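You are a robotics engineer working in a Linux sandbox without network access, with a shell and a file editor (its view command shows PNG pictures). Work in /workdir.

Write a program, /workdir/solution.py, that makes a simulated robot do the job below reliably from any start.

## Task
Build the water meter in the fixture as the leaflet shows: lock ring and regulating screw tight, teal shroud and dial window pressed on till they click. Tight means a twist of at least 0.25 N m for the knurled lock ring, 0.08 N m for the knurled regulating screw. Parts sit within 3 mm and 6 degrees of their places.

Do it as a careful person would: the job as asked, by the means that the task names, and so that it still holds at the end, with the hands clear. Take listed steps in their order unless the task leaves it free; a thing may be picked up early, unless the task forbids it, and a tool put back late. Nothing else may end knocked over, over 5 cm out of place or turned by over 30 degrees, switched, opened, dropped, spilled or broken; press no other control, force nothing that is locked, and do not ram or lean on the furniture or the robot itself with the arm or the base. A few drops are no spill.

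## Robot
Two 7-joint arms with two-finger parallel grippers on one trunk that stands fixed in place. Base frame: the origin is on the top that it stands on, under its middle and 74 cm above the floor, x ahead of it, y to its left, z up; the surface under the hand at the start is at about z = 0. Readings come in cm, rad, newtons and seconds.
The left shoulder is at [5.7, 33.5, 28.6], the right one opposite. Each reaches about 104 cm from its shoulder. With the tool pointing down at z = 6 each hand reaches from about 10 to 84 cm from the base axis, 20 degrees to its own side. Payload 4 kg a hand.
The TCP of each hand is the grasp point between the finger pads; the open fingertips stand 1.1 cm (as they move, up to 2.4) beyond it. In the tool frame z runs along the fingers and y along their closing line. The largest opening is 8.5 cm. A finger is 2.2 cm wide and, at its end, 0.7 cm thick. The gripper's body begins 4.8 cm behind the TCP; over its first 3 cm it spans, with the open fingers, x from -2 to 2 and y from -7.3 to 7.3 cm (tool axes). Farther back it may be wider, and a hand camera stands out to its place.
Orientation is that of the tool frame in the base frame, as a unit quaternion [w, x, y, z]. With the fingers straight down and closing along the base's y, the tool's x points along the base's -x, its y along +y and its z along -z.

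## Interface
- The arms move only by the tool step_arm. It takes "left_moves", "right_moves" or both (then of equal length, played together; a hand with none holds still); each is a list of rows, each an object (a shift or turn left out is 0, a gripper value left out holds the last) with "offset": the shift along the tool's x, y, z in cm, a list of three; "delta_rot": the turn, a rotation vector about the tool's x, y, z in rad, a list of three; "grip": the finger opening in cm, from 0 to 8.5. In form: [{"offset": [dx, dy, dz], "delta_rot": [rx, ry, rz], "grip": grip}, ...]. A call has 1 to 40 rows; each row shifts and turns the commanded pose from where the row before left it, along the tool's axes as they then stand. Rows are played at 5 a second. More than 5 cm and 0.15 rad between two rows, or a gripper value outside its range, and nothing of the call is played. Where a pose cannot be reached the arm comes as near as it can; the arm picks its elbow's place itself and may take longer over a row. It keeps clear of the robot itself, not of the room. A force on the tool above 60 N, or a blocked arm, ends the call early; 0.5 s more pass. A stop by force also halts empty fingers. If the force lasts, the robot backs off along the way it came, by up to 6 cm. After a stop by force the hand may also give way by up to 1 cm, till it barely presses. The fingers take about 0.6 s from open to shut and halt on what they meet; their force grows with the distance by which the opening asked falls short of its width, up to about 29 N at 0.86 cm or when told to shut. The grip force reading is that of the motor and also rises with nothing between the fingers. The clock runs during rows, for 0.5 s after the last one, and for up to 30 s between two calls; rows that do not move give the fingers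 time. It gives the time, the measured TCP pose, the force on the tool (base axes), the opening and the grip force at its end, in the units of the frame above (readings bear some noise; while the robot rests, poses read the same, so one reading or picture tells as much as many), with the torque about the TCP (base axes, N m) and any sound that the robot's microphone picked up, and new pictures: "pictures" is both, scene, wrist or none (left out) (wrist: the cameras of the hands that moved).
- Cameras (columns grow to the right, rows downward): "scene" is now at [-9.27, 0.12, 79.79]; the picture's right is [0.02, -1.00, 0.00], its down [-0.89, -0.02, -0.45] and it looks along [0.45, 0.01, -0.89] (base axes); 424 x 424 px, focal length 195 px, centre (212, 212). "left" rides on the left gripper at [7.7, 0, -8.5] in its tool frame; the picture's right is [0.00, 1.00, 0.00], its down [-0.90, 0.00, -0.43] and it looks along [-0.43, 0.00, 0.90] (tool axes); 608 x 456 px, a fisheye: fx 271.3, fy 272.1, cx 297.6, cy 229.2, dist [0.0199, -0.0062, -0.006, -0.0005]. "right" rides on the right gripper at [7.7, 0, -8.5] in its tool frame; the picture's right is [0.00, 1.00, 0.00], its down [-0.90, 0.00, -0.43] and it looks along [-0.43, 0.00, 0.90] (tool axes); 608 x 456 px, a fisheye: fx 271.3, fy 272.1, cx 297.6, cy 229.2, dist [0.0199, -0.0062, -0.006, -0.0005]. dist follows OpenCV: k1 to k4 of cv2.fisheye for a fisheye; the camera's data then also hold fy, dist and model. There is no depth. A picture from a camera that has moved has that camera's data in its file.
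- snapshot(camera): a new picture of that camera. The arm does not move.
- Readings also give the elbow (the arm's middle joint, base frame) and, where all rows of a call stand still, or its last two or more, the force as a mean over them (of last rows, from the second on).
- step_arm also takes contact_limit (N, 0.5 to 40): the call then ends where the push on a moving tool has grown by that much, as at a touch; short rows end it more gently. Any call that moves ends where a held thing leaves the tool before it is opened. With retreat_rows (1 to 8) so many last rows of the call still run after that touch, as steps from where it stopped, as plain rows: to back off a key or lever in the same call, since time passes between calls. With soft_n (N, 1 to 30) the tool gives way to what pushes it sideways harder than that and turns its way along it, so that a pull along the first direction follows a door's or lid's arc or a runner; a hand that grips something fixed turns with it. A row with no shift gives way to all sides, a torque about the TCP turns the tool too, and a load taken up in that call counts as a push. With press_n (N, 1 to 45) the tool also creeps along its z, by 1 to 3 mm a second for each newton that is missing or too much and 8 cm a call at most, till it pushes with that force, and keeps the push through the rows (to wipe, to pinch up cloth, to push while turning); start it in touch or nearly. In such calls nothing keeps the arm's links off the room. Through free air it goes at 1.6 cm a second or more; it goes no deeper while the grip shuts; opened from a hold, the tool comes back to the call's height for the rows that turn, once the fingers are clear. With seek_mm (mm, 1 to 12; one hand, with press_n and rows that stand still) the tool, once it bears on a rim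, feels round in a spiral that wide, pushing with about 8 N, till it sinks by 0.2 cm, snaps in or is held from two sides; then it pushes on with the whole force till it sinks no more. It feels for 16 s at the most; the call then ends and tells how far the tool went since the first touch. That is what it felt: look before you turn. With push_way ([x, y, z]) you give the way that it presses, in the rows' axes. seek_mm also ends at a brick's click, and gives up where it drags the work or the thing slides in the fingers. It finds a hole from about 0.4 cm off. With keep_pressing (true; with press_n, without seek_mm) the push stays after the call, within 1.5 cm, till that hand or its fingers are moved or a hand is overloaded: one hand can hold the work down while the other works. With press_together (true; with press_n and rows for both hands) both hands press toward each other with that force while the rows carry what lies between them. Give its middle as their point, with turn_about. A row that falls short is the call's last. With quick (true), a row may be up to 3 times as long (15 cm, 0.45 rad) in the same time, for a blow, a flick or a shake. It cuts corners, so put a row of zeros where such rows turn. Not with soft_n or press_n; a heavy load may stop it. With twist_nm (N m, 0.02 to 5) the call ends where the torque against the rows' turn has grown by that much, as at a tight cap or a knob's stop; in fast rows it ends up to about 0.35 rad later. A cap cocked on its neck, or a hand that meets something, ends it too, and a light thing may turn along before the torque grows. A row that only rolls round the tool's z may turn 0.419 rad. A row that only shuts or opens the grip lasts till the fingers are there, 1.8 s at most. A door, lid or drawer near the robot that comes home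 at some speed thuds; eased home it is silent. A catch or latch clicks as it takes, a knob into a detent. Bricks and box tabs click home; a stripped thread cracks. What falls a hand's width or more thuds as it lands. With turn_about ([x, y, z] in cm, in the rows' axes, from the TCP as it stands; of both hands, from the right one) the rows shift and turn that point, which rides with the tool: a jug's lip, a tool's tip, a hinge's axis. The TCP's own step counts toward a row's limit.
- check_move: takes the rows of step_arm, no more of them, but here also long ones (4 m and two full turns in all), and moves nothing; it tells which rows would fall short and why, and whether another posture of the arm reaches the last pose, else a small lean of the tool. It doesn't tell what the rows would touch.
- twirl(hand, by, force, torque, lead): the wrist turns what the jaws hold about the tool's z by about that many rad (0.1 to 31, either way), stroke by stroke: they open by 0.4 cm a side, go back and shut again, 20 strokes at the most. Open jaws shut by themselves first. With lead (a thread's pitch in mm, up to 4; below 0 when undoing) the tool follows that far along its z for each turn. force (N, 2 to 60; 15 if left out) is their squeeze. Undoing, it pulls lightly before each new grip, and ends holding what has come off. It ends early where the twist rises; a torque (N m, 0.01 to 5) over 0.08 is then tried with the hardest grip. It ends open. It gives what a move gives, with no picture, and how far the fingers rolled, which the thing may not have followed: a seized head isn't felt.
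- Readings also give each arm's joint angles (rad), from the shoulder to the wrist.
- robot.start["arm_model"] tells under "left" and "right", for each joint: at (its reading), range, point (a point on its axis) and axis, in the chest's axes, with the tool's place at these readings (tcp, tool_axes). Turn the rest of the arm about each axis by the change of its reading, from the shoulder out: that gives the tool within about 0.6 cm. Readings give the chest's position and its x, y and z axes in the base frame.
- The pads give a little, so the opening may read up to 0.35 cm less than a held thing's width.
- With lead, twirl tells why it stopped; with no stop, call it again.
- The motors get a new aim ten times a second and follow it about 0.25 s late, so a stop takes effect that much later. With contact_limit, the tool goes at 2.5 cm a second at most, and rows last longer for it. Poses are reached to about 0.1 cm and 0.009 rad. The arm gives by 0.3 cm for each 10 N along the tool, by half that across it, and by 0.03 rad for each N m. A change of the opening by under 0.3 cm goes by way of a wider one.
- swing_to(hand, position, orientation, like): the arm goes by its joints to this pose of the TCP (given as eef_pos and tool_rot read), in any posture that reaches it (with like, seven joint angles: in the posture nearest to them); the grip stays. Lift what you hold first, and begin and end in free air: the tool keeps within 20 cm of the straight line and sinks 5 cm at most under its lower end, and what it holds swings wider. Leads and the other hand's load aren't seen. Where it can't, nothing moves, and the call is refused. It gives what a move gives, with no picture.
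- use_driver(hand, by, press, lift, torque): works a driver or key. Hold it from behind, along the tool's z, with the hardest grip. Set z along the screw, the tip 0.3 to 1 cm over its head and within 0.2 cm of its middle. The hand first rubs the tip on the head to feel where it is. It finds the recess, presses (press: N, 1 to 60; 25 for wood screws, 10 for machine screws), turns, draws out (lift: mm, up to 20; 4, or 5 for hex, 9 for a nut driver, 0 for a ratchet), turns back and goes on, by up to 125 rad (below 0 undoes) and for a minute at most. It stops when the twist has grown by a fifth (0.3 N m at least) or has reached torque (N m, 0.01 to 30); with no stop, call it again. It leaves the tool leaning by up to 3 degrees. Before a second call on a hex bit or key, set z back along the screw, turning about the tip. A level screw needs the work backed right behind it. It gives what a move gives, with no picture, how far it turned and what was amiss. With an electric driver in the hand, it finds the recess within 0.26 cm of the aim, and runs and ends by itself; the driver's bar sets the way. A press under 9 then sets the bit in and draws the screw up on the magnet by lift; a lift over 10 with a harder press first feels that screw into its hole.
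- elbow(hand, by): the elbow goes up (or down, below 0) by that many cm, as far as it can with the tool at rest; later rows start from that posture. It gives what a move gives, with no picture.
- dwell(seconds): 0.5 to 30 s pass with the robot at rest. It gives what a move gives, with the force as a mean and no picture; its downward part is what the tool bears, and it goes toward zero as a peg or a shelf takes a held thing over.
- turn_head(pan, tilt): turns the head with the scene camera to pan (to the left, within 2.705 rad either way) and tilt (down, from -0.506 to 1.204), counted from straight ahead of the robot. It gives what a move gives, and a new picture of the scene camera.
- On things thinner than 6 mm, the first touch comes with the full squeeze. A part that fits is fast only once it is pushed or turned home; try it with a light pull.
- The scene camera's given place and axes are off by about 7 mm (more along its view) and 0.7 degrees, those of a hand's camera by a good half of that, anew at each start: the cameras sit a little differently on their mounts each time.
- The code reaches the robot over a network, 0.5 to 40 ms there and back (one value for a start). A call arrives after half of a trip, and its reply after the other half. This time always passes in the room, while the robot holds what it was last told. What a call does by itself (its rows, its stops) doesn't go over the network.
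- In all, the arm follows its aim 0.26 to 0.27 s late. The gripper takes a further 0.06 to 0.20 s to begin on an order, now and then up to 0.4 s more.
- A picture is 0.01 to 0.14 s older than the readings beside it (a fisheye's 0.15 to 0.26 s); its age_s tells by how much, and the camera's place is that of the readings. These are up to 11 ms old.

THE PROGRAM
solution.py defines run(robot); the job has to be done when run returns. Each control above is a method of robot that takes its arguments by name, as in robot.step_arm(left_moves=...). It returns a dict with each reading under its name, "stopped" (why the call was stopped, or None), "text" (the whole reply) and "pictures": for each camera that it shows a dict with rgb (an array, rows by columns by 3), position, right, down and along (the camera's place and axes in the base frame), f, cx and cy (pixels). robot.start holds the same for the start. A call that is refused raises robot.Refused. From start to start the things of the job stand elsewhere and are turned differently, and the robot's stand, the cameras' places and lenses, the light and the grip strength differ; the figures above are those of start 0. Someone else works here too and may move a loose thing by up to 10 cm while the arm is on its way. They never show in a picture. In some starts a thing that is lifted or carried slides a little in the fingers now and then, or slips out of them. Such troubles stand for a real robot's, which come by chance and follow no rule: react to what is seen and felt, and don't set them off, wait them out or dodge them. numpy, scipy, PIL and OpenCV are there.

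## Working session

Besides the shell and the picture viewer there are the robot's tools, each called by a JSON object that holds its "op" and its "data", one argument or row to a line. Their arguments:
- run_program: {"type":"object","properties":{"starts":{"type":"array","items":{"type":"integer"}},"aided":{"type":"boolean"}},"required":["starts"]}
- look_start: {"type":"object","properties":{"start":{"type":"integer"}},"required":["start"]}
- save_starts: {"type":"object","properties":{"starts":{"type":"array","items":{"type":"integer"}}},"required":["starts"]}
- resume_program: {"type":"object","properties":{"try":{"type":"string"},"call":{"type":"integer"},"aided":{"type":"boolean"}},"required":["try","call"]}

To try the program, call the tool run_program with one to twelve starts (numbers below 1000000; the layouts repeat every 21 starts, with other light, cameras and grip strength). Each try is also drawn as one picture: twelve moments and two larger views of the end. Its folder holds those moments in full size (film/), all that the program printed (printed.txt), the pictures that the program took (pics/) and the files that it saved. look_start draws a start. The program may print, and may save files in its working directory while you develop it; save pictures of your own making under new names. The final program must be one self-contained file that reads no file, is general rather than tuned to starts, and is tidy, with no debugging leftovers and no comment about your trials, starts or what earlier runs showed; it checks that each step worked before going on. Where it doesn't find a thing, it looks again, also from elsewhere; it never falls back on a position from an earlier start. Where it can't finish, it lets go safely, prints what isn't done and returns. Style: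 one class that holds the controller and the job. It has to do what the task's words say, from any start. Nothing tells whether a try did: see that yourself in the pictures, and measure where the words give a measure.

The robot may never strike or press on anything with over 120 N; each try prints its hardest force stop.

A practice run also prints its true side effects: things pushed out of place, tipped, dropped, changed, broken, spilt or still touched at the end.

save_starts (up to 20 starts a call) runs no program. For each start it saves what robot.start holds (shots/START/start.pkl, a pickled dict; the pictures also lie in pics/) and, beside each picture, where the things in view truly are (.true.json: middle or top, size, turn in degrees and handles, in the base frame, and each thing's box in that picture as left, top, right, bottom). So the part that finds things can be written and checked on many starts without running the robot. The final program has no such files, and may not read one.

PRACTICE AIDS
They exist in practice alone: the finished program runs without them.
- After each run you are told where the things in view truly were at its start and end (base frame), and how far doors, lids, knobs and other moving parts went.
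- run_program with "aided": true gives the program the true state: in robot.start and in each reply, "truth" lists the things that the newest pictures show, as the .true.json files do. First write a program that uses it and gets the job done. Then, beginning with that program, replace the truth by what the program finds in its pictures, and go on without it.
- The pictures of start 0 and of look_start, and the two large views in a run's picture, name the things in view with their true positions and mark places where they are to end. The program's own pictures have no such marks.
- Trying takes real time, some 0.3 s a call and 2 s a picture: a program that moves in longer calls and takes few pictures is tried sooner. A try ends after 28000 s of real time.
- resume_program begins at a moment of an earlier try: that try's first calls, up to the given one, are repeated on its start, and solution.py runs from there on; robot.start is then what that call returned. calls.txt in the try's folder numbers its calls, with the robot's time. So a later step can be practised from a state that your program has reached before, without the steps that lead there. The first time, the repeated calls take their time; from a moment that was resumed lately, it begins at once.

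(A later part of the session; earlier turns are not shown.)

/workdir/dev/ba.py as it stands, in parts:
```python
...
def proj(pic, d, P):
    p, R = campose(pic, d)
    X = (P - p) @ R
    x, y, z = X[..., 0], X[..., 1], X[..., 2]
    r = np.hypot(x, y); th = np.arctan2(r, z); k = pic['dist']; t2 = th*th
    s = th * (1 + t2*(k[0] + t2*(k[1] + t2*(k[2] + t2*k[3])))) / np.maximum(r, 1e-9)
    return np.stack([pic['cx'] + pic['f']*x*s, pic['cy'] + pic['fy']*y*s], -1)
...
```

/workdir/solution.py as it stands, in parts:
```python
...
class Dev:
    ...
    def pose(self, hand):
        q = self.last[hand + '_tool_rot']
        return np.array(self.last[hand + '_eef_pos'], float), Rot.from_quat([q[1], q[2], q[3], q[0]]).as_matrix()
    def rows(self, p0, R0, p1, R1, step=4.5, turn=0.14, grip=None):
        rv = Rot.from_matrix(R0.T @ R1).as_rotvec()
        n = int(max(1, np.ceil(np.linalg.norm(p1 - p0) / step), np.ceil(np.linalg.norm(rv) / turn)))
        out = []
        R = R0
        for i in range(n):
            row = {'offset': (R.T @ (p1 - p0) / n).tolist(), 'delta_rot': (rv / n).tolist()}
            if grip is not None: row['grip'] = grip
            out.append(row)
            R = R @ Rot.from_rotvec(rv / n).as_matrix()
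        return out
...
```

View /workdir/pics/b.png

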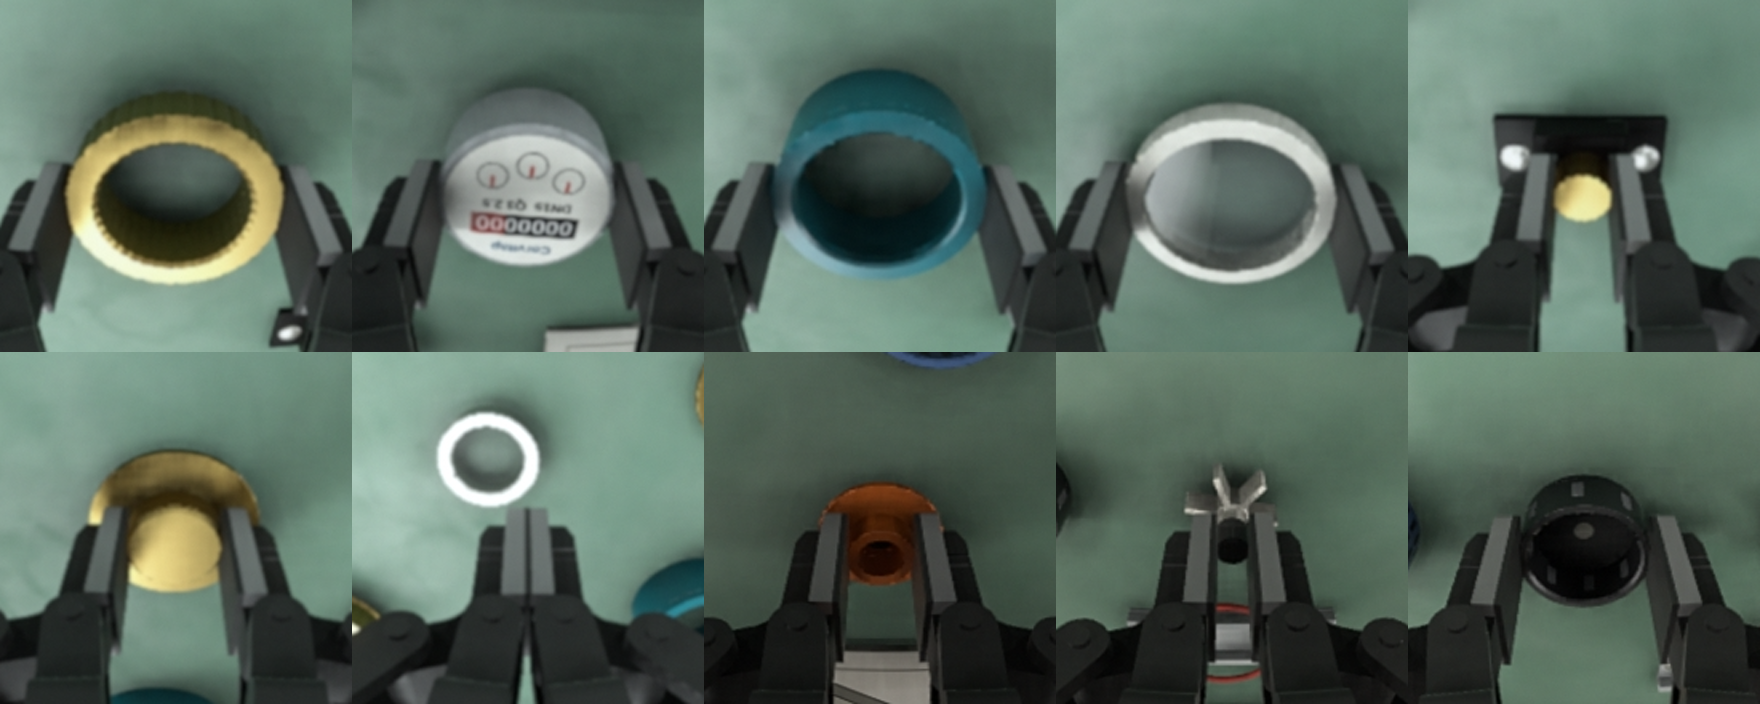

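```bash
cd /workdir; cat > dev/radii.py <<'EOF'
from ba import *
from scipy.signal import find_peaks
np.set_printoptions(precision=2, suppress=True, linewidth=200)
D = {'left': np.r_[-0.155,-0.399,0.453, np.radians([-0.003,0.283,-0.253])], 'right': np.r_[-0.129,-0.145,0.366,np.radians([0.439,0.246,-0.412])]}
def radial(pic, d, c, z, rs, a):
    P = np.stack([c[0] + rs[None]*np.cos(a)[:, None], c[1] + rs[None]*np.sin(a)[:, None], np.full((len(a), len(rs)), z)], -1)
    q = proj(pic, d, P).astype(np.float32)
    return cv2.remap(pic['rgb'].astype(np.float32), q[..., 0], q[..., 1], cv2.INTER_CUBIC)
def best(pic, d, c, z, r0):
    from scipy.optimize import minimize
    a = np.linspace(0, 2*np.pi, 90, endpoint=False); rs = np.arange(0.2, 3.5, 0.02)
    def sc(c):
        g = np.linalg.norm(gaussian_filter1d(radial(pic, d, c, z, rs, a), 1.5, axis=1, order=1), axis=2)
        return np.sqrt(g).mean(0)
    m = np.abs(rs - r0) < 0.15
    G = [np.array([c[0]+i, c[1]+j]) for i in np.arange(-.4, .41, .05) for j in np.arange(-.4, .41, .05)]
    c = max(G, key=lambda c: sc(c)[m].max())
    c = minimize(lambda c: -sc(c)[m].max(), c, method='Nelder-Mead', options=dict(initial_simplex=[c, c+[.03,0], c+[0,.03]])).x
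    s = sc(c); pk = find_peaks(s, prominence=0.15)[0]
    return c, rs[pk], s[pk]
for tag, name, z, r0 in [('ringknurled','lock',2.1,3.0),('registerdial','register',3.2,2.5),('shroudteal','shroud',2.8,3),('windowwhite','window',1.3,2.9),('screwknurled','screw',2.6,.85),('platebrass','plate',1.3,1.35),('platebrass','plate',0.3,2.6),('ringsteel','shield',1.0,2.05),('coverorange','cover',1.45,1.0),('coverorange','cover',0.3,1.9),('impellerwhite','impeller',2.8,.5),('chamberblack','chamber',1.8,1.9)]:
    s = pickle.load(open(glob.glob(f'runs/008_start0/snap*{tag}_above.pkl')[0], 'rb'))
    h = 'left' if s['pic']['position'][1] > 10 else 'right'
    c = [t['centre'] for t in s['truth'] if name in t['name']][0]
    print(name, c, *best(s['pic'], D[h], c, z, r0))
for n, name, z, r0 in [(3,'body',3.6,3.05),(4,'body',3.6,3.05),(3,'body',2.3,2.3),(4,'body',2.3,2.3),(5,'strainer',1.8,2.2),(11,'red seal',1.0,2.6)]:
    s = pickle.load(open(glob.glob(f'runs/004_start0/snap_{n:03d}*.pkl')[0], 'rb'))
    c = [t['centre'] for t in s['truth'] if name in t['name']][0]
    print(name, z, c, *best(s['pic'], D['left'], c, z, r0))
EOF
python3 dev/radii.py
```

```text
lock [33.4, -31.2, 1.1] [ 33.54 -31.09] [1.06 2.22 3.  ] [1.04 4.24 4.07]
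register [37.7, -4.0, 1.6] [37.74 -3.91] [0.28 0.48 0.9  1.26 1.62 2.52] [1.99 2.04 1.89 2.08 1.78 3.57]
shroud [30.9, -12.1, 1.4] [ 30.95 -12.  ] [1.12 2.34 2.98] [0.91 3.33 2.55]
window [49.2, -12.0, 0.7] [ 49.34 -11.96] [1.9  2.38 2.94] [1.28 4.39 4.39]
screw [42.0, -24.0, 1.8] [ 42.09 -23.92] [0.84 1.34 1.68 2.42] [4.87 1.3  1.31 1.68]
plate [19.2, -11.2, 0.7] [ 19.19 -11.11] [1.26 1.42 2.08 2.72] [2.82 2.28 1.74 1.54]
plate [19.2, -11.2, 0.7] [ 19.27 -11.12] [1.06 1.38 2.58] [1.89 2.11 3.21]
shield [22.2, -22.2, 0.5] [ 22.32 -22.09] [0.62 1.46 2.06] [1.26 4.48 4.38]
cover [42.7, 17.8, 0.7] [42.65 17.91] [0.52 0.82 1.5  2.08] [2.45 2.81 1.74 1.6 ]
cover [42.7, 17.8, 0.7] [42.9  17.77] [0.26 0.56 0.98 1.92] [2.16 2.21 2.   3.18]
impeller [35.3, 34.0, 1.4] [34.72 33.9 ] [0.36 1.02 3.4 ] [2.99 1.68 0.75]
chamber [34.9, 26.6, 0.9] [35.   26.53] [0.46 0.92 1.6  1.9  2.48] [1.07 1.08 2.88 2.59 1.2 ]
body 3.6 [22.0, 31.8, 1.8] [22.08 31.87] [0.42 1.7  2.02 2.5  2.78 2.96] [0.99 1.92 2.79 3.84 2.88 3.81]
body 3.6 [22.0, 31.8, 1.8] [22.18 31.65] [0.34 0.82 1.7  2.22 2.78 3.  ] [0.93 0.95 2.22 2.46 3.33 3.26]
body 2.3 [22.0, 31.8, 1.8] [22.06 31.87] [0.52 1.56 1.94 2.24 2.36 2.76 3.04 3.26] [1.07 1.63 1.73 3.31 2.69 3.74 2.49 3.12]
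body 2.3 [22.0, 31.8, 1.8] [22.23 31.7 ] [1.32 2.22 2.36 2.88] [0.99 3.07 3.67 3.34]
strainer 1.8 [35.0, 18.9, 0.9] [35.13 18.87] [0.36 1.18 1.9  2.04] [0.82 1.16 2.88 3.6 ]
red seal 1.0 [41.9, 33.7, 1.0] [41.87 33.56] [0.92 1.3  1.54 2.28 2.58 3.04 3.38] [1.8  2.   2.05 3.53 3.56 1.29 1.11]
```

```bash
cd /workdir; cat > dev/core.py <<'EOF'
"""Builds the dial water meter in its fixture, step by step as the leaflet shows.

Lengths are in cm, angles in rad, forces in N. A pose is (position, rotation matrix) in the
base frame. A part's own frame has its origin at the middle of its underside and z along its axis.
"""
from types import SimpleNamespace as Record

import cv2
import numpy as np
from scipy.ndimage import gaussian_filter1d
from scipy.optimize import least_squares
from scipy.spatial import ConvexHull
from scipy.spatial.transform import Rotation

UP = np.array([0.0, 0.0, 1.0])
HANDS = ("left", "right")

# How far the fingertips stand beyond the TCP, by opening.
TIP_REACH = ((0, 1, 2, 3, 4, 5, 6, 7, 8.5), (2.41, 2.43, 2.41, 2.35, 2.26, 2.1, 1.9, 1.62, 1.1))

# The fixture: half sizes and height of its plate, and the corners of one of its four posts.
PLATE = (9.46, 4.46, 1.0)
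POST = [(u, v, z) for u in (2.81, 4.61)
        for v, z in ((1.26, 1.0), (2.39, 1.0), (2.39, 3.25), (1.6, 3.25), (1.26, 2.75))]

# rings: the shape as (inner radius, outer radius, bottom, top); width: where the fingers hold it;
# tip: the height of the fingertips over its underside; seat: its underside's height when built in.
PARTS = {
    "body": Record(rings=[(2.75, 3.03, 0, 3.6)], width=6.05, tip=1.7, seat=1.0),
    "strainer": Record(rings=[(1.98, 2.2, 0, 1.8)], width=4.4, tip=1.45, seat=1.3),
    "chamber": Record(rings=[(1.62, 1.9, 0, 1.8)], width=3.8, tip=1.45, seat=1.3),
    "impeller": Record(rings=[(0, 0.5, 1.9, 2.8)], width=1.0, tip=2.0, seat=1.5),
    "cover": Record(rings=[(0.65, 1.9, 0, 0.3), (0.65, 1.0, 0.3, 1.45)], width=2.0, tip=0.6, seat=3.1),
    "seal": Record(rings=[(2.3, 2.6, 0.1, 0.2)], width=5.2, tip=-0.1, seat=3.3),
    "plate": Record(rings=[(0, 2.6, 0, 0.3), (0, 1.35, 0.3, 1.3)], width=2.7, tip=0.55, seat=3.6),
    "shield": Record(rings=[(1.46, 2.05, 0, 1.0)], width=4.1, tip=0.55, seat=3.9),
    "lock": Record(rings=[(2.2, 3.0, 0.7, 2.1)], width=6.0, tip=1.0, seat=3.9),
    "register": Record(rings=[(0, 2.53, 0.9, 3.2)], width=5.1, tip=1.8, seat=5.1),
    "shroud": Record(rings=[(2.34, 3.0, 0, 2.8)], width=6.0, tip=1.2, seat=6.0),
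    "window": Record(rings=[(2.38, 2.92, 0.3, 1.3)], width=5.8, tip=0.45, seat=8.5),
    "screw": Record(rings=[(0, 0.85, 0.5, 1.7)], width=1.7, tip=0.8, seat=4.0),
}


def spin(rotvec):
    return Rotation.from_rotvec(rotvec).as_matrix()


def rotvec(matrix):
    return Rotation.from_matrix(matrix).as_rotvec()


def pointing_down(yaw, lean=0.0):
    """The tool's axes, its camera looking toward yaw; lean > 0 swings the fingers that way."""
    return spin(yaw * UP) @ spin([0, -lean, 0]) @ np.diag([-1.0, 1.0, -1.0])


def tip_reach(width):
    return float(np.interp(width, *TIP_REACH))


def wrap(angle):
    return (angle + np.pi) % (2 * np.pi) - np.pi


def tilt_of(axes):
    return float(np.arccos(np.clip(axes[2, 2], -1, 1)))


class MeterBuilder:
    def __init__(self, robot):
        self.robot = robot
        self.now = robot.start
        self.aim = {hand: self.pose(hand) for hand in HANDS}
        self.mount = {camera: np.zeros(6) for camera in HANDS + ("scene",)}

    def log(self, *words):
        pass

    # ------------------------------------------------------------------ moving

    def pose(self, hand):
        w, x, y, z = self.now[hand + "_tool_rot"]
        return np.array(self.now[hand + "_eef_pos"], float), Rotation.from_quat([x, y, z, w]).as_matrix()

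    def width(self, hand):
        return self.now[hand + "_width"]

    def rows(self, start, goals, stride):
        """The rows that lead from a pose along straight lines through the goal poses."""
        rows, (place, axes) = [], start
        for goal_place, goal_axes in goals:
            shift, turn = goal_place - place, rotvec(axes.T @ goal_axes)
            count = int(np.ceil(max(np.linalg.norm(shift) / stride, np.linalg.norm(turn) / 0.14, 0.1)))
            for i in range(count):
                offset = (axes @ spin(turn * i / count)).T @ shift / count
                rows.append({"offset": offset.tolist(), "delta_rot": (turn / count).tolist()})
            place, axes = goal_place, goal_axes
        return rows

    def play(self, hand, rows, **options):
        self.now = self.robot.step_arm(**{hand + "_moves": rows}, **options)
        return self.now["stopped"]

    def move(self, hand, *goals, stride=4.0, **options):
        """Goes through the goal poses; returns why the move was stopped, or None."""
        rows, stopped = self.rows(self.aim[hand], goals, stride), None
        while rows and not stopped:
            stopped, rows = self.play(hand, rows[:40], **options), rows[40:]
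        place, axes = self.pose(hand)
        miss, twist = place - goals[-1][0], rotvec(axes @ goals[-1][1].T)
        if stopped or np.linalg.norm(miss) > 0.5 or np.linalg.norm(twist) > 0.04:
            self.aim[hand] = place, axes
        else:
            self.aim[hand] = goals[-1][0] + 0.4 * miss, spin(0.3 * twist) @ goals[-1][1]
        self.log("move", hand, goals[-1][0], "miss", miss, twist * 100, "F", self.now[hand + "_force"], stopped)
        return stopped

    def grip(self, hand, width):
        self.play(hand, [{"grip": float(np.clip(width, 0, 8.5))}])

    # ------------------------------------------------------------------ pictures

    def view(self, camera, picture):
        """A picture with its camera's model and, for a hand's camera, the state of that hand."""
        view = Record(camera=camera, rgb=picture["rgb"].astype(np.float32), f=picture["f"],
                      fy=picture.get("fy", picture["f"]), centre=np.array([picture["cx"], picture["cy"]]),
                      dist=picture.get("dist"), given_place=np.array(picture["position"], float),
                      given_axes=np.array([picture[k] for k in ("right", "down", "along")], float).T)
        if camera in HANDS:
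            view.tool, view.opening = self.pose(camera), self.width(camera)
        return view

    def look(self, camera):
        """A new picture, taken once the arm has come to rest."""
        self.now = self.robot.dwell(seconds=0.5)
        return self.view(camera, self.robot.snapshot(camera=camera)["pictures"][camera])

    def eye(self, view, mount=None):
        mount = self.mount[view.camera] if mount is None else mount
        return view.given_place + view.given_axes @ mount[:3], view.given_axes @ spin(mount[3:])

    def project(self, view, points, mount=None):
        place, axes = self.eye(view, mount)
        local = (points - place) @ axes
        radius = np.maximum(np.hypot(local[..., 0], local[..., 1]), 1e-9)
        angle = np.arctan2(radius, local[..., 2])
        if view.dist is None:
            spread = np.tan(np.minimum(angle, 1.4))
        else:
            spread = angle * (1 + angle ** 2 * np.polyval(view.dist[::-1], np.minimum(angle, 1.3) ** 2))
        return view.centre + local[..., :2] * (spread / radius)[..., None] * (view.f, view.fy)

    @staticmethod
    def sample(image, pixels):
        pixels = pixels.astype(np.float32)
        return cv2.remap(image, pixels[..., 0], pixels[..., 1], cv2.INTER_LINEAR)

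    def in_sight(self, view, points):
        """Which points lie inside the picture and aren't hidden by the camera's own fingers."""
        pixels = self.project(view, points)
        height, width = view.rgb.shape[:2]
        seen = ((pixels > 5) & (pixels < (width - 6, height - 6))).all(-1)
        if view.camera in HANDS:
            seen &= np.linalg.norm(pixels - view.centre, axis=-1) < 285
            place, axes = view.tool
            eye, local = (self.eye(view)[0] - place) @ axes, (points - place) @ axes
            tip, gap = tip_reach(view.opening), view.opening / 2
            for side in (-1, 1):
                for near, far, front, half in ((gap - 0.04, gap + 0.8, tip + 0.08, 1.2),
                                               (gap + 0.3, gap + 1.6, tip - 0.55, 1.2),
                                               (0.0, 7.3, -4.6, 2.2),
                                               (gap - 0.6, gap + 3.0, tip - 3.6, 1.9)):
                    low, high = (-half, min(side * near, side * far), -9), (half, max(side * near, side * far), front)
                    ends = (np.array([low, high]) - eye) / (local - eye + 1e-9)[..., None, :]
                    seen &= ends.min(-2).max(-1) > np.minimum(ends.max(-2).min(-1), 1)
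        return seen

    # ------------------------------------------------------------------ fitting shapes to pictures

    @staticmethod
    def hidden(rings, points, eye):
        """Which points of a round thing's own frame its rings hide from the eye."""
        way = eye - points
        way /= np.linalg.norm(way, axis=1, keepdims=True)
        path = points[:, None] + np.arange(0.12, 7, 0.1)[:, None] * way[:, None]
        radius, height = np.hypot(path[..., 0], path[..., 1]), path[..., 2]
        blocked = np.zeros(len(points), bool)
        for inner, outer, bottom, top in rings:
            blocked |= ((radius > inner) & (radius < outer) & (height > bottom) & (height < top)).any(1)
        return blocked

    def round_edges(self, rings, eye):
        """Points and tangents on the rims of a round thing, as far as they face the eye."""
        circles = {(outer, top) for _, outer, _, top in rings} | {(rings[0][1], rings[0][2])}
        circles |= {(rings[-1][0], rings[-1][3])} if rings[-1][0] else set()
        points, tangents = [], []
        for radius, height in sorted(circles):
            angle = np.linspace(0, 2 * np.pi, int(20 + 20 * radius), endpoint=False)
            points.append(np.c_[radius * np.cos(angle), radius * np.sin(angle), np.full(len(angle), height)])
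            tangents.append(np.c_[-np.sin(angle), np.cos(angle), 0 * angle])
        points, tangents = np.vstack(points), np.vstack(tangents)
        free = ~self.hidden(rings, points, eye)
        return points[free], tangents[free]

    @staticmethod
    def fixture_edges(eye):
        """Points and tangents on the outlines of the fixture's plate and posts."""
        outlines = [(np.array(PLATE) * [(1, 1, 1), (-1, 1, 1), (-1, -1, 1), (1, -1, 1)], 0.5)]
        for signs in ((1, 1, 1), (-1, 1, 1), (-1, -1, 1), (1, -1, 1)):
            corners = np.array(POST) * signs
            hull = ConvexHull((corners[:, :2] - eye[:2]) / (eye[2] - corners[:, 2:]))
            outlines.append((corners[hull.vertices], 0.22))
        points, tangents = [], []
        for corners, pitch in outlines:
            for start, end in zip(corners, np.roll(corners, -1, 0)):
                length = np.linalg.norm(end - start)
                for along in np.arange(0.3, length - 0.25, pitch):
                    points.append(start + (end - start) * along / length)
                    tangents.append((end - start) / length)
        return np.array(points), np.array(tangents)

    def match_edges(self, view, edges, pose, reach):
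        """For the model's edge points in sight, finds the picture's edge within reach pixels.

        Returns the points (in the model's frame), the pixels found and the edges' normals."""
        place, axes = pose
        points, tangents = edges((self.eye(view)[0] - place) @ axes)
        seen = self.in_sight(view, points @ axes.T + place)
        points, tangents = points[seen], tangents[seen]
        if len(points) == 0:
            return Record(points=points, pixels=np.zeros((0, 2)), normals=np.zeros((0, 2)), tried=0)
        pixels = self.project(view, points @ axes.T + place)
        along = self.project(view, (points + 0.01 * tangents) @ axes.T + place) - pixels
        along /= np.linalg.norm(along, axis=1, keepdims=True)
        normals = along[:, ::-1] * (-1, 1)
        steps = np.arange(-reach - 2, reach + 2.01, 0.25)
        lines = pixels[:, None] + steps[:, None] * normals[:, None]
        profile = sum(self.sample(view.rgb, lines + k * along[:, None]) for k in (-1, 0, 1)) / 3
        slope = 4 * np.linalg.norm(gaussian_filter1d(profile, 2.2, axis=1, order=1), axis=2)
        peak = (slope >= np.roll(slope, 1, 1)) & (slope > np.roll(slope, -1, 1)) & (np.abs(steps) <= reach)
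        peak &= slope > 2.5 + 0.03 * profile.mean(2)
        best = (peak * slope * np.exp(-0.5 * (steps / (0.6 * reach)) ** 2)).argmax(1)
        index = np.flatnonzero(peak.any(1))
        best = best[index]
        before, top, after = (slope[index, best + k] for k in (-1, 0, 1))
        offset = steps[best] + 0.125 * (before - after) / np.minimum(before - 2 * top + after, -1e-6)
        return Record(points=points[index], pixels=pixels[index] + offset[:, None] * normals[index],
                      normals=normals[index], tried=len(points))

    def misfit(self, view, match, pose, mount=None):
        pixels = self.project(view, match.points @ pose[1].T + pose[0], mount)
        return ((pixels - match.pixels) * match.normals).sum(1)

    def fit(self, views, edges, pose, freedom, reaches=(4, 2.5, 1.5)):
        """Shifts and turns a model till its edges lie on those of the pictures.

        freedom is how far each of the three shifts and turns is expected to be off (0: fixed).
        Returns the pose and the share of the model's edge points that the pictures bear out."""
        freedom = np.array(freedom, float)
        free = np.flatnonzero(freedom)

        def moved(change):
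            full = np.zeros(6)
            full[free] = change
            return pose[0] + full[:3], spin(full[3:]) @ pose[1]

        def misfits(change):
            return np.concatenate([self.misfit(v, m, moved(change)) for v, m in zip(views, matches)])

        change = np.zeros(len(free))
        for reach in reaches:
            matches = [self.match_edges(view, edges, moved(change), reach) for view in views]
            for _ in range(4):
                errors = misfits(change)
                slopes = np.array([misfits(change + 1e-4 * unit) - errors for unit in np.eye(len(free))]) / 1e-4
                weighted = slopes / (1 + (errors / (0.3 * reach)) ** 2)
                change = change - np.linalg.solve(weighted @ slopes.T + np.diag(freedom[free] ** -2.0),
                                                  weighted @ errors + change * freedom[free] ** -2.0)
        tried = max(sum(match.tried for match in matches), 20)
        return moved(change), float((np.abs(misfits(change)) < 0.8).sum() / tried)

    def fit_round(self, views, name, pose, freedom, **options):
        return self.fit(views, lambda eye: self.round_edges(PARTS[name].rings, eye), pose, freedom, **options)

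    def calibrate(self, hand, views, fixture):
        """Finds how the hand's camera sits on its mount, and where this arm has the fixture."""
        def unpack(x):
            return x[:6], (np.array([x[6], x[7], 0.0]), spin(x[8] * UP))

        def misfits(x):
            mount, pose = unpack(x)
            return np.concatenate([self.misfit(view, match, pose, mount) + x[9] * np.where(match.points[:, 2] > 0, 1, 1)
                                   * np.where(np.abs(match.points[:, :2]).max(1) > 4.4, 0, 0)
                                   for view, match in zip(views, matches)] + [mount * (3, 3, 3, 150, 150, 150), x[9:]])

        x = np.r_[self.mount[hand], fixture[0][:2], rotvec(fixture[1])[2], 0]
        for reach in (12, 7, 4, 2.5, 2):
            matches = [self.match_edges(view, self.fixture_edges, fixture, reach) for view in views]
            x = least_squares(misfits, x, loss="cauchy", f_scale=0.25 * reach, x_scale="jac", max_nfev=15).x
            self.mount[hand], fixture = unpack(x)
        share = (np.abs(misfits(x)) < 0.8).sum() / sum(match.tried for match in matches)
        return fixture, share
EOF
cat > dev/dbg.py <<'EOF'


import pickle
np.set_printoptions(precision=2, suppress=True, linewidth=220)
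KEY = dict(body='meter body', strainer='strainer', chamber='measuring chamber', impeller='impeller', cover='chamber cover', seal='seal ring', plate='sealing plate', shield='shield ring', lock='lock ring', register='register', shroud='shroud', window='window', screw='screw', leaflet='leaflet')
class Dbg(MeterBuilder):
    count = 0
    truth = {}
    def log(self, *words):
        print(f"[{self.now['time']:.0f}]", *[(round(w, 3) if isinstance(w, float) else w[:60] if isinstance(w, str) and w.startswith('stopped') else w) for w in words])
    def absorb(self, r):
        for t in r.get('truth') or []:
            for k, v in KEY.items():
                if v in t['name']: self.truth[k] = t
    def look(self, camera, tag=''):
        self.now = self.robot.dwell(seconds=0.5)
        r = self.robot.snapshot(camera=camera); self.absorb(r)
        v = self.view(camera, r['pictures'][camera]); self.count += 1
        d = dict(vars(v)); d['rgb'] = d['rgb'].astype(np.uint8)
        pickle.dump(dict(view=d, mount=self.mount, truth=dict(self.truth), tag=tag), open(f'v{self.count:03d}_{tag}.pkl', 'wb'))
        return v
    def play(self, hand, rows, **o):
        s = super().play(hand, rows, **o)
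        extra = [l for l in self.now['text'].split('\n') if not l.startswith(('time', 'left', 'right', 'chest', 'head', 'stopped'))]
        if extra: print('   >>', extra)
        return s
EOF
cat > dev/t6.py <<'EOF'
def run(robot):
    b = Dbg(robot); b.absorb(robot.start)
    fix = {}
    F = (np.array([27.5, 5, 0.]), spin(-np.pi / 2 * UP))
    home = {'left': np.array([32, 36, 34.]), 'right': np.array([32, -36, 34.])}
    for hand in ('right', 'left'):
        b.move(hand, (np.array([30, 20 if hand == 'left' else -10, 24.]), pointing_down(0)))
        views = []
        for yaw, lean, z in [(0, 0, 18), (0, -20, 8), (60, 0, 8), (-60, 0, 8), (0, 15, 9)]:
            b.move(hand, (F[0] + z * UP, pointing_down(np.radians(yaw), np.radians(lean))))
            views.append(b.look(hand, 'cal'))
        fix[hand], share = b.calibrate(hand, views, F)
        print(hand, fix[hand][0], rotvec(fix[hand][1]), share, b.mount[hand][:3], np.degrees(b.mount[hand][3:]))
        b.move(hand, (F[0] + 22 * UP, pointing_down(0)), (home[hand], pointing_down(0)))
    def build(name, hand, yaw, lean, yaw2, floor):
        part = PARTS[name]; t = b.truth[name]
        pose = (np.array([*t['centre'][:2], t['foot_top_z'][0] if name in ('seal', 'screw') else 0.]), np.eye(3))
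        R = pointing_down(yaw, lean); R2 = pointing_down(yaw2, lean)
        def tcp(pose): return pose[0] + part.tip * UP - R[:, 2] * tip_reach(part.width)
        b.move(hand, (np.r_[b.pose(hand)[0][:2], 18], b.pose(hand)[1]), (tcp(pose) + 14 * UP, R), (tcp(pose) + 5 * UP, R))
        b.grip(hand, 8.5)
        pose, share = b.fit_round([b.look(hand, name + '_above')], name, pose, (.5, .5, 0, 0, 0, 0))
        print(name, 'truth', t['centre'], 'fit', pose[0], share)
        b.grip(hand, part.width + 1.2)
        b.move(hand, (tcp(pose) + 0.6 * UP, R), stride=1.5)
        b.move(hand, (tcp(pose), R), stride=0.3, contact_limit=5)
        b.grip(hand, 0)
        pose, share = b.fit_round([b.look(hand, name + '_grip')], name, pose, (.5, .5, 0, 0, 0, 0))
        p, A = b.pose(hand); off = A.T @ (pose[0] - p)
        print(name, 'width', b.width(hand), 'in hand', off, share)
        goal = fix[hand][0] + part.seat * UP
        def at(z): return (np.r_[goal[:2], z] - R2 @ off, R2)
        b.move(hand, (p + 1.5 * UP, R), stride=0.5)
        b.move(hand, (p + 10 * UP, R), at(11), stride=3)
        v = b.look(hand, name + '_hover')
        p, A = b.pose(hand)
        q, share = b.fit_round([v], name, (p + A @ off, np.eye(3)), (.5, .5, .3, .1, .1, 0))
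        print(name, 'in hand now', A.T @ (q[0] - p), np.degrees(tilt_of(q[1])), share)
        q, share = b.fit([v], b.fixture_edges, fix[hand], (.2, .2, .2, 0, 0, .02))
        print('  fixture', q[0] - fix[hand][0], share)
        if name != 'body':
            q, share = b.fit_round([v], 'body', (fix[hand][0] + UP, np.eye(3)), (.2, .2, 0, 0, 0, 0))
            print('  body', q[0] - fix[hand][0], share)
        z = max(part.seat, floor - part.tip)
        b.move(hand, at(z + 2.5), stride=2)
        b.move(hand, at(z + 1.2), stride=0.4, contact_limit=6)
        b.move(hand, at(z + 0.5), stride=0.3, contact_limit=6)
        b.move(hand, at(z - 0.6), stride=0.1, contact_limit=6)
        p, A = b.pose(hand); print(name, 'part at', p + A @ off - fix[hand][0], 'tips', p[2] - tip_reach(b.width(hand)))
        b.look(hand, name + '_down')
        b.move(hand, (b.aim[hand][0] + 0.08 * UP, R2))
        b.grip(hand, b.width(hand) + 0.5)
        b.move(hand, (b.aim[hand][0] + 3 * UP, R2), stride=1)
        b.grip(hand, 8.5)
        b.move(hand, (goal * [1, 1, 0] + [3, 0, 9.5], pointing_down(0)))
        b.look(hand, name + '_done')
        print(name, 'TRUTH', b.truth[name])
    by = np.radians(b.truth['body']['yaw']) + np.pi / 2
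    b.move('left', (np.array([50, 45, 42.]), pointing_down(0)))
    build('body', 'right', by, 0, 0, 0)
    b.move('right', (np.array([30, 0, 25.]), pointing_down(0)), (home['right'], pointing_down(0)))
    b.move('left', (home['left'], pointing_down(0)))
    for name in ('strainer', 'chamber', 'impeller', 'cover', 'seal'):
        build(name, 'left', -np.pi / 2 if name == 'seal' else -0.6, 0, -0.6, 4.6 if name in ('strainer', 'chamber', 'seal') else 0)
EOF
cat dev/core.py dev/dbg.py dev/t6.py > solution.py
```

```text
(no output)
```

{"op": "run_program", "data": {
  "starts": [0],
  "aided": true
}}

```text
start 0: the program ran to its end; ended at 263 s after 208 calls; force stops 0; side effects: none; picture: runs/009_start0/film.png
truly, at the start (base frame, cm): brass meter body middle [22.0, 31.8, 1.8], turned -113.0 degrees; blue strainer ring middle [35.0, 18.9, 0.9], turned -53.0 degrees; black measuring chamber middle [34.9, 26.6, 0.9], turned -83.0 degrees; white impeller middle [35.3, 34.0, 1.4], turned -101.0 degrees; orange chamber cover middle [42.7, 17.8, 0.7], turned -93.0 degrees; red seal ring middle [41.9, 33.7, 1.0], turned -99.0 degrees; brass sealing plate middle [19.2, -11.2, 0.7], turned -78.0 degrees; steel shield ring middle [22.2, -22.2, 0.5], turned -79.0 degrees; dial register middle [37.7, -4.0, 1.6], turned -96.0 degrees; knurled lock ring middle [33.4, -31.2, 1.1], turned -78.0 degrees; teal shroud middle [30.9, -12.1, 1.4], turned -93.0 degrees; white dial window middle [49.2, -12.0, 0.7], turned -64.0 degrees; knurled regulating screw middle [42.0, -24.0, 1.8], turned -90.0 degrees; leaflet middle [57.7, 18.2, 13.3], turned -91.0 degrees
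truly, at the end (base frame, cm): brass meter body middle [22.0, 31.8, 1.8], turned -113.0 degrees; blue strainer ring middle [29.9, 1.1, 1.9], turned 34.0 degrees; black measuring chamber middle [25.9, 23.0, 0.9], turned -85.0 degrees; white impeller middle [26.3, 4.3, 2.4], turned -89.0 degrees; orange chamber cover middle [29.5, 5.3, 1.7], turned -101.0 degrees; red seal ring middle [41.9, 33.7, 1.0], turned -99.0 degrees; brass sealing plate middle [19.2, -11.2, 0.7], turned -78.0 degrees; steel shield ring middle [22.2, -22.2, 0.5], turned -79.0 degrees; dial register middle [37.7, -4.0, 1.6], turned -96.0 degrees; knurled lock ring middle [33.4, -31.2, 1.1], turned -78.0 degrees; teal shroud middle [30.9, -12.1, 1.4], turned -93.0 degrees; white dial window middle [49.2, -12.0, 0.7], turned -64.0 degrees; knurled regulating screw middle [42.0, -24.0, 1.8], turned -90.0 degrees; leaflet middle [57.7, 18.2, 13.3], turned -91.0 degrees
 0.96] F [0.1, 0.7, -0.3] None
[220] move left [27.46  5.03  6.62] miss [1.87 0.95 6.58] [-1.56 -0.98  1.79] F [-0.6, -0.1, 0.4] None
[226] move left [27.46  5.03  5.52] miss [2.08 0.98 6.31] [-3.   -1.58  2.8 ] F [-0.4, 0.8, 0.3] None
cover part at [2.13 0.89 8.81] tips 9.4182
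[228] move left [29.54  6.01 11.91] miss [ 0.05  0.04 -0.04] [-3.4  -0.83  1.79] F [-1.5, 0.6, -0.2] None
[230] move left [29.56  6.03 14.89] miss [-0.05  0.1   0.07] [-2.32 -0.75  1.98] F [-0.4, 0.0, -0.6] None
[232] move left [30.5   4.94  9.5 ] miss [-0.38  0.74  3.65] [ -1.61  -1.21 -37.63] F [-0.4, -0.7, -0.3] None
cover TRUTH {'name': 'orange chamber cover', 'centre': [29.5, 5.3, 1.7], 'size': [3.8, 3.8, 1.4], 'yaw': -101.0, 'tilt': 0, 'foot_top_z': [1.0, 2.5]}
[236] move left [41.9  33.7   7.76] miss [-1.22 -3.19  8.96] [-0.99  0.14 12.88] F [-0.7, 0.0, -0.9] None
seal truth [41.9, 33.7, 1.0] fit [41.85 33.57  0.8 ] 0.9619047619047619
[240] move left [41.85 33.57  3.36] miss [-1.29 -2.99 12.01] [ 0.    0.   12.17] F [-0.8, 0.6, 0.1] None
[243] move left [41.85 33.57  2.76] miss [-1.44 -2.65 10.69] [-0.14 -0.99 11.32] F [0.3, -0.5, -0.1] None
seal width 0.03 in hand [ 2.46  1.6  12.63] 0.9619047619047619
[246] move left [40.42 30.92 14.91] miss [-0.12 -0.11 -1.4 ] [ 0.   -1.13 11.32] F [0.3, -0.2, 0.7] None
[247] move left [28.63  2.23 23.63] miss [11.5  28.47 -8.87] [  0.35  -0.97 -86.61] F [0.3, 1.0, -0.2] None
seal in hand now [ 2.51  1.61 12.59] 8.014033912081903 0.34285714285714286
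  fixture [ 0.02  0.06 -0.04] 0.8023255813953488
  body [ 0.03 -0.12  1.  ] 0.0975609756097561
[252] move left [28.63  2.23 19.83] miss [ 0.85  2.43 -0.83] [ 0.26 -0.5  -7.51] F [1.0, 0.3, -0.2] None
[253] move left [28.63  2.23 18.53] miss [0.84 2.09 0.59] [-0.94 -0.34 -5.55] F [0.4, -0.2, -0.1] None
[254] move left [28.63  2.23 17.83] miss [0.8  1.95 1.1 ] [-1.69 -0.73 -4.73] F [-0.3, -0.1, 0.0] None
[255] move left [28.63  2.23 16.73] miss [1.07 1.68 2.24] [-1.69 -0.73 -3.91] F [0.3, -0.5, 0.1] None
seal part at [1.26 1.51 6.29] tips 16.5594
[257] move left [29.7   3.91 19.05] miss [0.13 0.   0.  ] [-1.88 -0.67 -2.64] F [0.4, -0.2, 0.3] None
[260] move left [29.75  3.91 22.05] miss [ 0.05  0.16 -0.12] [-1.31 -0.85 -1.76] F [1.3, 0.0, -3.4] None
[262] move left [30.5   4.94  9.5 ] miss [-0.28 -0.71  8.43] [ -1.81  -1.01 -40.46] F [-0.2, 0.7, -0.2] None
seal TRUTH {'name': 'red seal ring', 'centre': [41.9, 33.7, 1.0], 'size': [5.2, 5.2, 0.3], 'yaw': -99.0, 'tilt': 0, 'foot_top_z': [0.8, 1.1]}
```

```bash
cd /workdir; R=$(ls -d runs/* | tail -1); grep -v "None$" $R/printed.txt | cut -c1-220
```

```text
right [27.55  5.1   0.  ] [-0.   -0.   -1.57] 0.6640281442392261 [-0.16 -0.18  0.39] [ 0.44  0.34 -0.4 ]
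left [27.5   4.94  0.  ] [ 0.    0.   -1.57] 0.836555360281195 [-0.19 -0.39  0.48] [ 0.14  0.34 -0.21]
body truth [22.0, 31.8, 1.8] fit [22.   31.71  0.  ] 0.7407407407407407
body width 0.01 in hand [14.18 32.27 19.45] 0.5555555555555556
body in hand now [14.19 32.16 19.5 ] 0.8368231664377407 0.1
  fixture [ 0.13 -0.16  0.26] 0.7330508474576272
body part at [ 0.02 -0.05  0.47] tips 17.5498
body TRUTH {'name': 'brass meter body', 'centre': [22.0, 31.8, 1.8], 'size': [17.0, 6.1, 3.6], 'yaw': -113.0, 'tilt': 0, 'foot_top_z': [0.0, 3.6]}
strainer truth [35.0, 18.9, 0.9] fit [35.02 18.83  0.  ] 0.9261744966442953
strainer width 4.36 in hand [ 0.01 -0.07  3.74] 0.7482517482517482
strainer in hand now [-0.15 -0.04  3.84] 1.4759184716211593 0.6643356643356644
  fixture [ 0.02 -0.    0.03] 0.8482142857142857
  body [-0.    0.06  1.  ] 0.1783783783783784
strainer part at [1.86 0.65 6.13] tips 7.6575999999999995
strainer TRUTH {'name': 'blue strainer ring', 'centre': [29.9, 1.8, 1.9], 'size': [4.4, 4.4, 1.8], 'yaw': 34.0, 'tilt': 180, 'foot_top_z': [1.0, 2.8]}
chamber truth [34.9, 26.6, 0.9] fit [34.95 26.5   0.  ] 0.7407407407407407
chamber width 0.01 in hand [0.   0.03 3.76] 0.0
chamber in hand now [-0.03  0.06  3.73] 1.6291005021511136 0.2
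  fixture [-0.01 -0.    0.03] 0.8893617021276595
  body [0.03 0.1  1.  ] 0.14594594594594595
[161] move left [27.49  4.91  6.31] miss [2.18 0.39 3.86] [-9.51 -5.02  4.01] F [-1.7, 0.8, -0.2] stopped in row 27 (left hand): the force on the tool changed
chamber part at [2.37 0.04 6.43] tips 7.7598
chamber TRUTH {'name': 'black measuring chamber', 'centre': [25.9, 23.0, 0.9], 'size': [3.8, 3.8, 1.8], 'yaw': -85.0, 'tilt': 0, 'foot_top_z': [0.0, 1.8]}
impeller truth [35.3, 34.0, 1.4] fit [35.34 33.92  0.  ] 0.6666666666666666
impeller width 0.99 in hand [ 0.01 -0.09  4.45] 0.7714285714285715
impeller in hand now [ 0.02 -0.05  4.45] 0.4990415247154031 0.8333333333333334
  fixture [-0.   -0.01  0.02] 0.8879310344827587
  body [-0.02  0.09  1.  ] 0.15675675675675677
impeller part at [1.94 0.1  8.19] tips 10.2002
impeller TRUTH {'name': 'white impeller', 'centre': [26.3, 4.3, 2.4], 'size': [3.0, 2.7, 2.8], 'yaw': -89.0, 'tilt': 0, 'foot_top_z': [1.0, 3.8]}
cover truth [42.7, 17.8, 0.7] fit [42.77 17.74  0.  ] 0.6
cover width 1.91 in hand [-0.08 -0.05  3.02] 0.6881720430107527
cover in hand now [-0.22 -0.09  3.08] 3.9515624705288985 0.7446808510638298
  fixture [ 0.01 -0.   -0.01] 0.8836206896551724
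  body [0.1  0.12 1.  ] 0.2594594594594595
cover part at [2.13 0.89 8.81] tips 9.4182
cover TRUTH {'name': 'orange chamber cover', 'centre': [29.5, 5.3, 1.7], 'size': [3.8, 3.8, 1.4], 'yaw': -101.0, 'tilt': 0, 'foot_top_z': [1.0, 2.5]}
seal truth [41.9, 33.7, 1.0] fit [41.85 33.57  0.8 ] 0.9619047619047619
seal width 0.03 in hand [ 2.46  1.6  12.63] 0.9619047619047619
seal in hand now [ 2.51  1.61 12.59] 8.014033912081903 0.34285714285714286
  fixture [ 0.02  0.06 -0.04] 0.8023255813953488
  body [ 0.03 -0.12  1.  ] 0.0975609756097561
seal part at [1.26 1.51 6.29] tips 16.5594
seal TRUTH {'name': 'red seal ring', 'centre': [41.9, 33.7, 1.0], 'size': [5.2, 5.2, 0.3], 'yaw': -99.0, 'tilt': 0, 'foot_top_z': [0.8, 1.1]}
```

```bash
cd /workdir; R=$(ls -d runs/* | tail -1); sed -n 14,62p $R/printed.txt | cut -c1-160; python3 -c "
from PIL import Image; import glob
fs=sorted(glob.glob('$R/film/*.png')); W=Image.new('RGB',(424*4,300*2))
for i,f in enumerate(fs[1:9]): W.paste(Image.open(f).resize((424,424)).crop((0,0,424,300)),((i%4)*424,(i//4)*300))
W.save('pics/a.png'); print(fs)"
```

```text
[40] move left [27.5  5.   9. ] miss [-0.01  0.    0.1 ] [ 0.03 -0.11 -0.2 ] F [-0.4, -0.2, -1.1] None
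left [27.5   4.94  0.  ] [ 0.    0.   -1.57] 0.836555360281195 [-0.19 -0.39  0.48] [ 0.14  0.34 -0.21]
[46] move left [32. 36. 34.] miss [0.11 0.03 0.01] [ 0.2 -0.2 -0.2] F [0.2, 0.5, 0.9] None
[48] move left [50. 45. 42.] miss [ 0.09 -0.14 -0.17] [-0.2  0.4  0. ] F [-0.4, -0.5, 0.2] None
[53] move right [22.   31.8   8.59] miss [  5.78 -37.     9.12] [ 0.83  0.04 21.52] F [-0.2, -0.6, -0.6] None
body truth [22.0, 31.8, 1.8] fit [22.   31.71  0.  ] 0.7407407407407407
[57] move right [22.   31.71  4.19] miss [  5.78 -36.86  13.52] [ 0.59 -0.12 21.52] F [0.6, 0.4, 0.3] None
[61] move right [22.   31.71  3.59] miss [  6.41 -35.57  14.19] [ 4.91 -2.02 17.87] F [0.2, -0.2, -0.3] None
body width 0.01 in hand [14.18 32.27 19.45] 0.5555555555555556
[65] move right [28.41 -3.86 19.28] miss [ 0.22  0.02 -0.92] [ 3.68 -1.97 11.45] F [0.0, 0.4, -0.4] None
[68] move right [ 41.73 -27.17  30.45] miss [ 0.07 -0.23 -0.13] [0.2 0.6 0.2] F [0.6, -0.3, 0.1] None
body in hand now [14.19 32.16 19.5 ] 0.8368231664377407 0.1
  fixture [ 0.13 -0.16  0.26] 0.7330508474576272
[70] move right [ 41.73 -27.17  22.95] miss [-0.11  0.05 -0.01] [ 0.4 -0.4  0. ] F [-0.3, -0.2, 0.5] None
[72] move right [ 41.73 -27.17  21.65] miss [ 0.01 -0.    0.09] [ 0.4 -0.4  0. ] F [0.0, -0.6, -0.4] None
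[73] move right [ 41.73 -27.17  20.95] miss [0.04 0.02 0.1 ] [ 0.4 -0.4  0. ] F [0.3, 0.2, 0.2] None
[76] move right [ 41.73 -27.17  19.85] miss [ 0.06 -0.01  0.11] [-0.2  0.2  0. ] F [-0.2, 0.3, 0.9] None
body part at [ 0.02 -0.05  0.47] tips 17.5498
[78] move right [ 41.76 -27.17  19.98] miss [0.03 0.13 0.09] [-0.2  0.2  0. ] F [-0.8, 0.4, -0.1] None
[80] move right [ 41.77 -27.12  23.01] miss [0.08 0.06 0.07] [-0.2  0.   0. ] F [-0.7, 1.0, 0.0] None
[84] move right [30.55  5.1   9.5 ] miss [ 3.56 -9.9   4.27] [-0.4  0.2  0. ] F [0.0, 0.6, -0.5] None
body TRUTH {'name': 'brass meter body', 'centre': [22.0, 31.8, 1.8], 'size': [17.0, 6.1, 3.6], 'yaw': -113.0, 'tilt': 0, 'foot_top_z': [0.0, 3.6]}
[85] move right [ 32. -36.  34.] miss [  1.85  31.49 -18.96] [0.6 0.  0. ] F [0.0, -0.9, -0.4] None
[87] move left [32. 36. 34.] miss [ 0.12 -0.01  0.18] [0. 0. 0.] F [0.5, 0.2, 0.2] None
[90] move left [35.   18.9   8.65] miss [-0.12  0.   -0.17] [-0.06 -0.19 -0.11] F [-0.6, -0.1, -0.8] None
strainer truth [35.0, 18.9, 0.9] fit [35.02 18.83  0.  ] 0.9261744966442953
[95] move left [35.02 18.83  4.25] miss [-0.01  0.03 -0.06] [-0.13  0.25 -0.3 ] F [-0.4, -0.5, 0.6] None
[96] move left [35.02 18.83  3.65] miss [-0.01 -0.05  0.08] [-0.13  0.25 -0.11] F [-0.1, 0.2, 0.7] None
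strainer width 4.36 in hand [ 0.01 -0.07  3.74] 0.7482517482517482
[100] move left [35.01 18.81  5.24] miss [-0.06 -0.01  0.03] [ 0.    0.   -0.11] F [0.4, 0.3, 0.4] None
[103] move left [27.55  4.99 14.74] miss [ 0.64  1.36 -0.18] [-0.13  0.25 -0.11] F [0.6, 0.4, 0.4] None
strainer in hand now [-0.15 -0.04  3.84] 1.4759184716211593 0.6643356643356644
  fixture [ 0.02 -0.    0.03] 0.8482142857142857
  body [-0.    0.06  1.  ] 0.1783783783783784
[105] move left [27.55  4.99  9.39] miss [0.66 1.38 5.07] [-0.13  0.25 -0.11] F [0.6, -0.3, -0.2] None
[106] move left [27.55  4.99  8.09] miss [0.95 1.17 6.04] [-1.19 -0.47  1.34] F [0.5, 0.0, -0.5] None
[107] move left [27.55  4.99  7.39] miss [0.94 1.19 6.23] [-1.38 -0.41  1.34] F [-0.3, -0.4, 0.2] None
[120] move left [27.55  4.99  6.29] miss [1.75 0.93 3.57] [-7.41 -2.95  3.38] F [-4.5, 1.6, 2.6] None
strainer part at [1.86 0.65 6.13] tips 7.6575999999999995
[122] move left [29.3   5.92  9.94] miss [ 0.08  0.12 -0.17] [-6.09 -2.09  2.36] F [-6.5, 3.0, 1.0] None
[124] move left [29.38  6.04 12.77] miss [ 0.07  0.13 -2.3 ] [-4.16 -0.6   2.8 ] F [-8.4, 3.6, -4.9] None
[126] move left [30.5   4.94  9.5 ] miss [-0.83  1.06  0.97] [ -3.84  -3.03 -52.19] F [-11.7, 2.9, -4.5] None
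strainer TRUTH {'name': 'blue strainer ring', 'centre': [29.9, 1.8, 1.9], 'size': [4.4, 4.4, 1.8], 'yaw': 34.0, 'tilt': 180, 'foot_top_z': [1.0, 2.8]}
[130] move left [34.9  26.6   8.73] miss [ 0.04 -0.11  0.36] [-0.23  1.96  1.98] F [-0.6, 0.8, 0.0] None
chamber truth [34.9, 26.6, 0.9] fit [34.95 26.5   0.  ] 0.7407407407407407
[134] move left [34.95 26.5   4.33] miss [-0.06 -0.13  0.12] [0.66 1.47 0.96] F [0.6, -0.3, 0.2] None
[135] move left [34.95 26.5   3.73] miss [0.01 0.01 0.11] [0.6  1.28 0.96] F [0.3, 0.0, 0.6] None
chamber width 0.01 in hand [0.   0.03 3.76] 0.0
[138] move left [34.98 26.47  5.26] miss [-0.06  0.01  0.04] [-0.07  0.44  0.14] F [0.0, -0.3, 0.0] None
['runs/009_start0/film/00_0s.png', 'runs/009_start0/film/01_24s.png', 'runs/009_start0/film/02_46s.png', 'runs/009_start0/film/03_64s.png', 'runs/009_start0/film/04_81s.png', 'runs/009_start0/film/05_98s.png', 'runs/009_start0/film/06_116s.png', 'runs/009_start0/film/07_137s.png', 'runs/009_start0/film/08_164s.png', 'runs/009_start0/film/09_195s.png', 'runs/009_start0/film/10_230s.png', 'runs/009_start0/film/11_263s.png']
```

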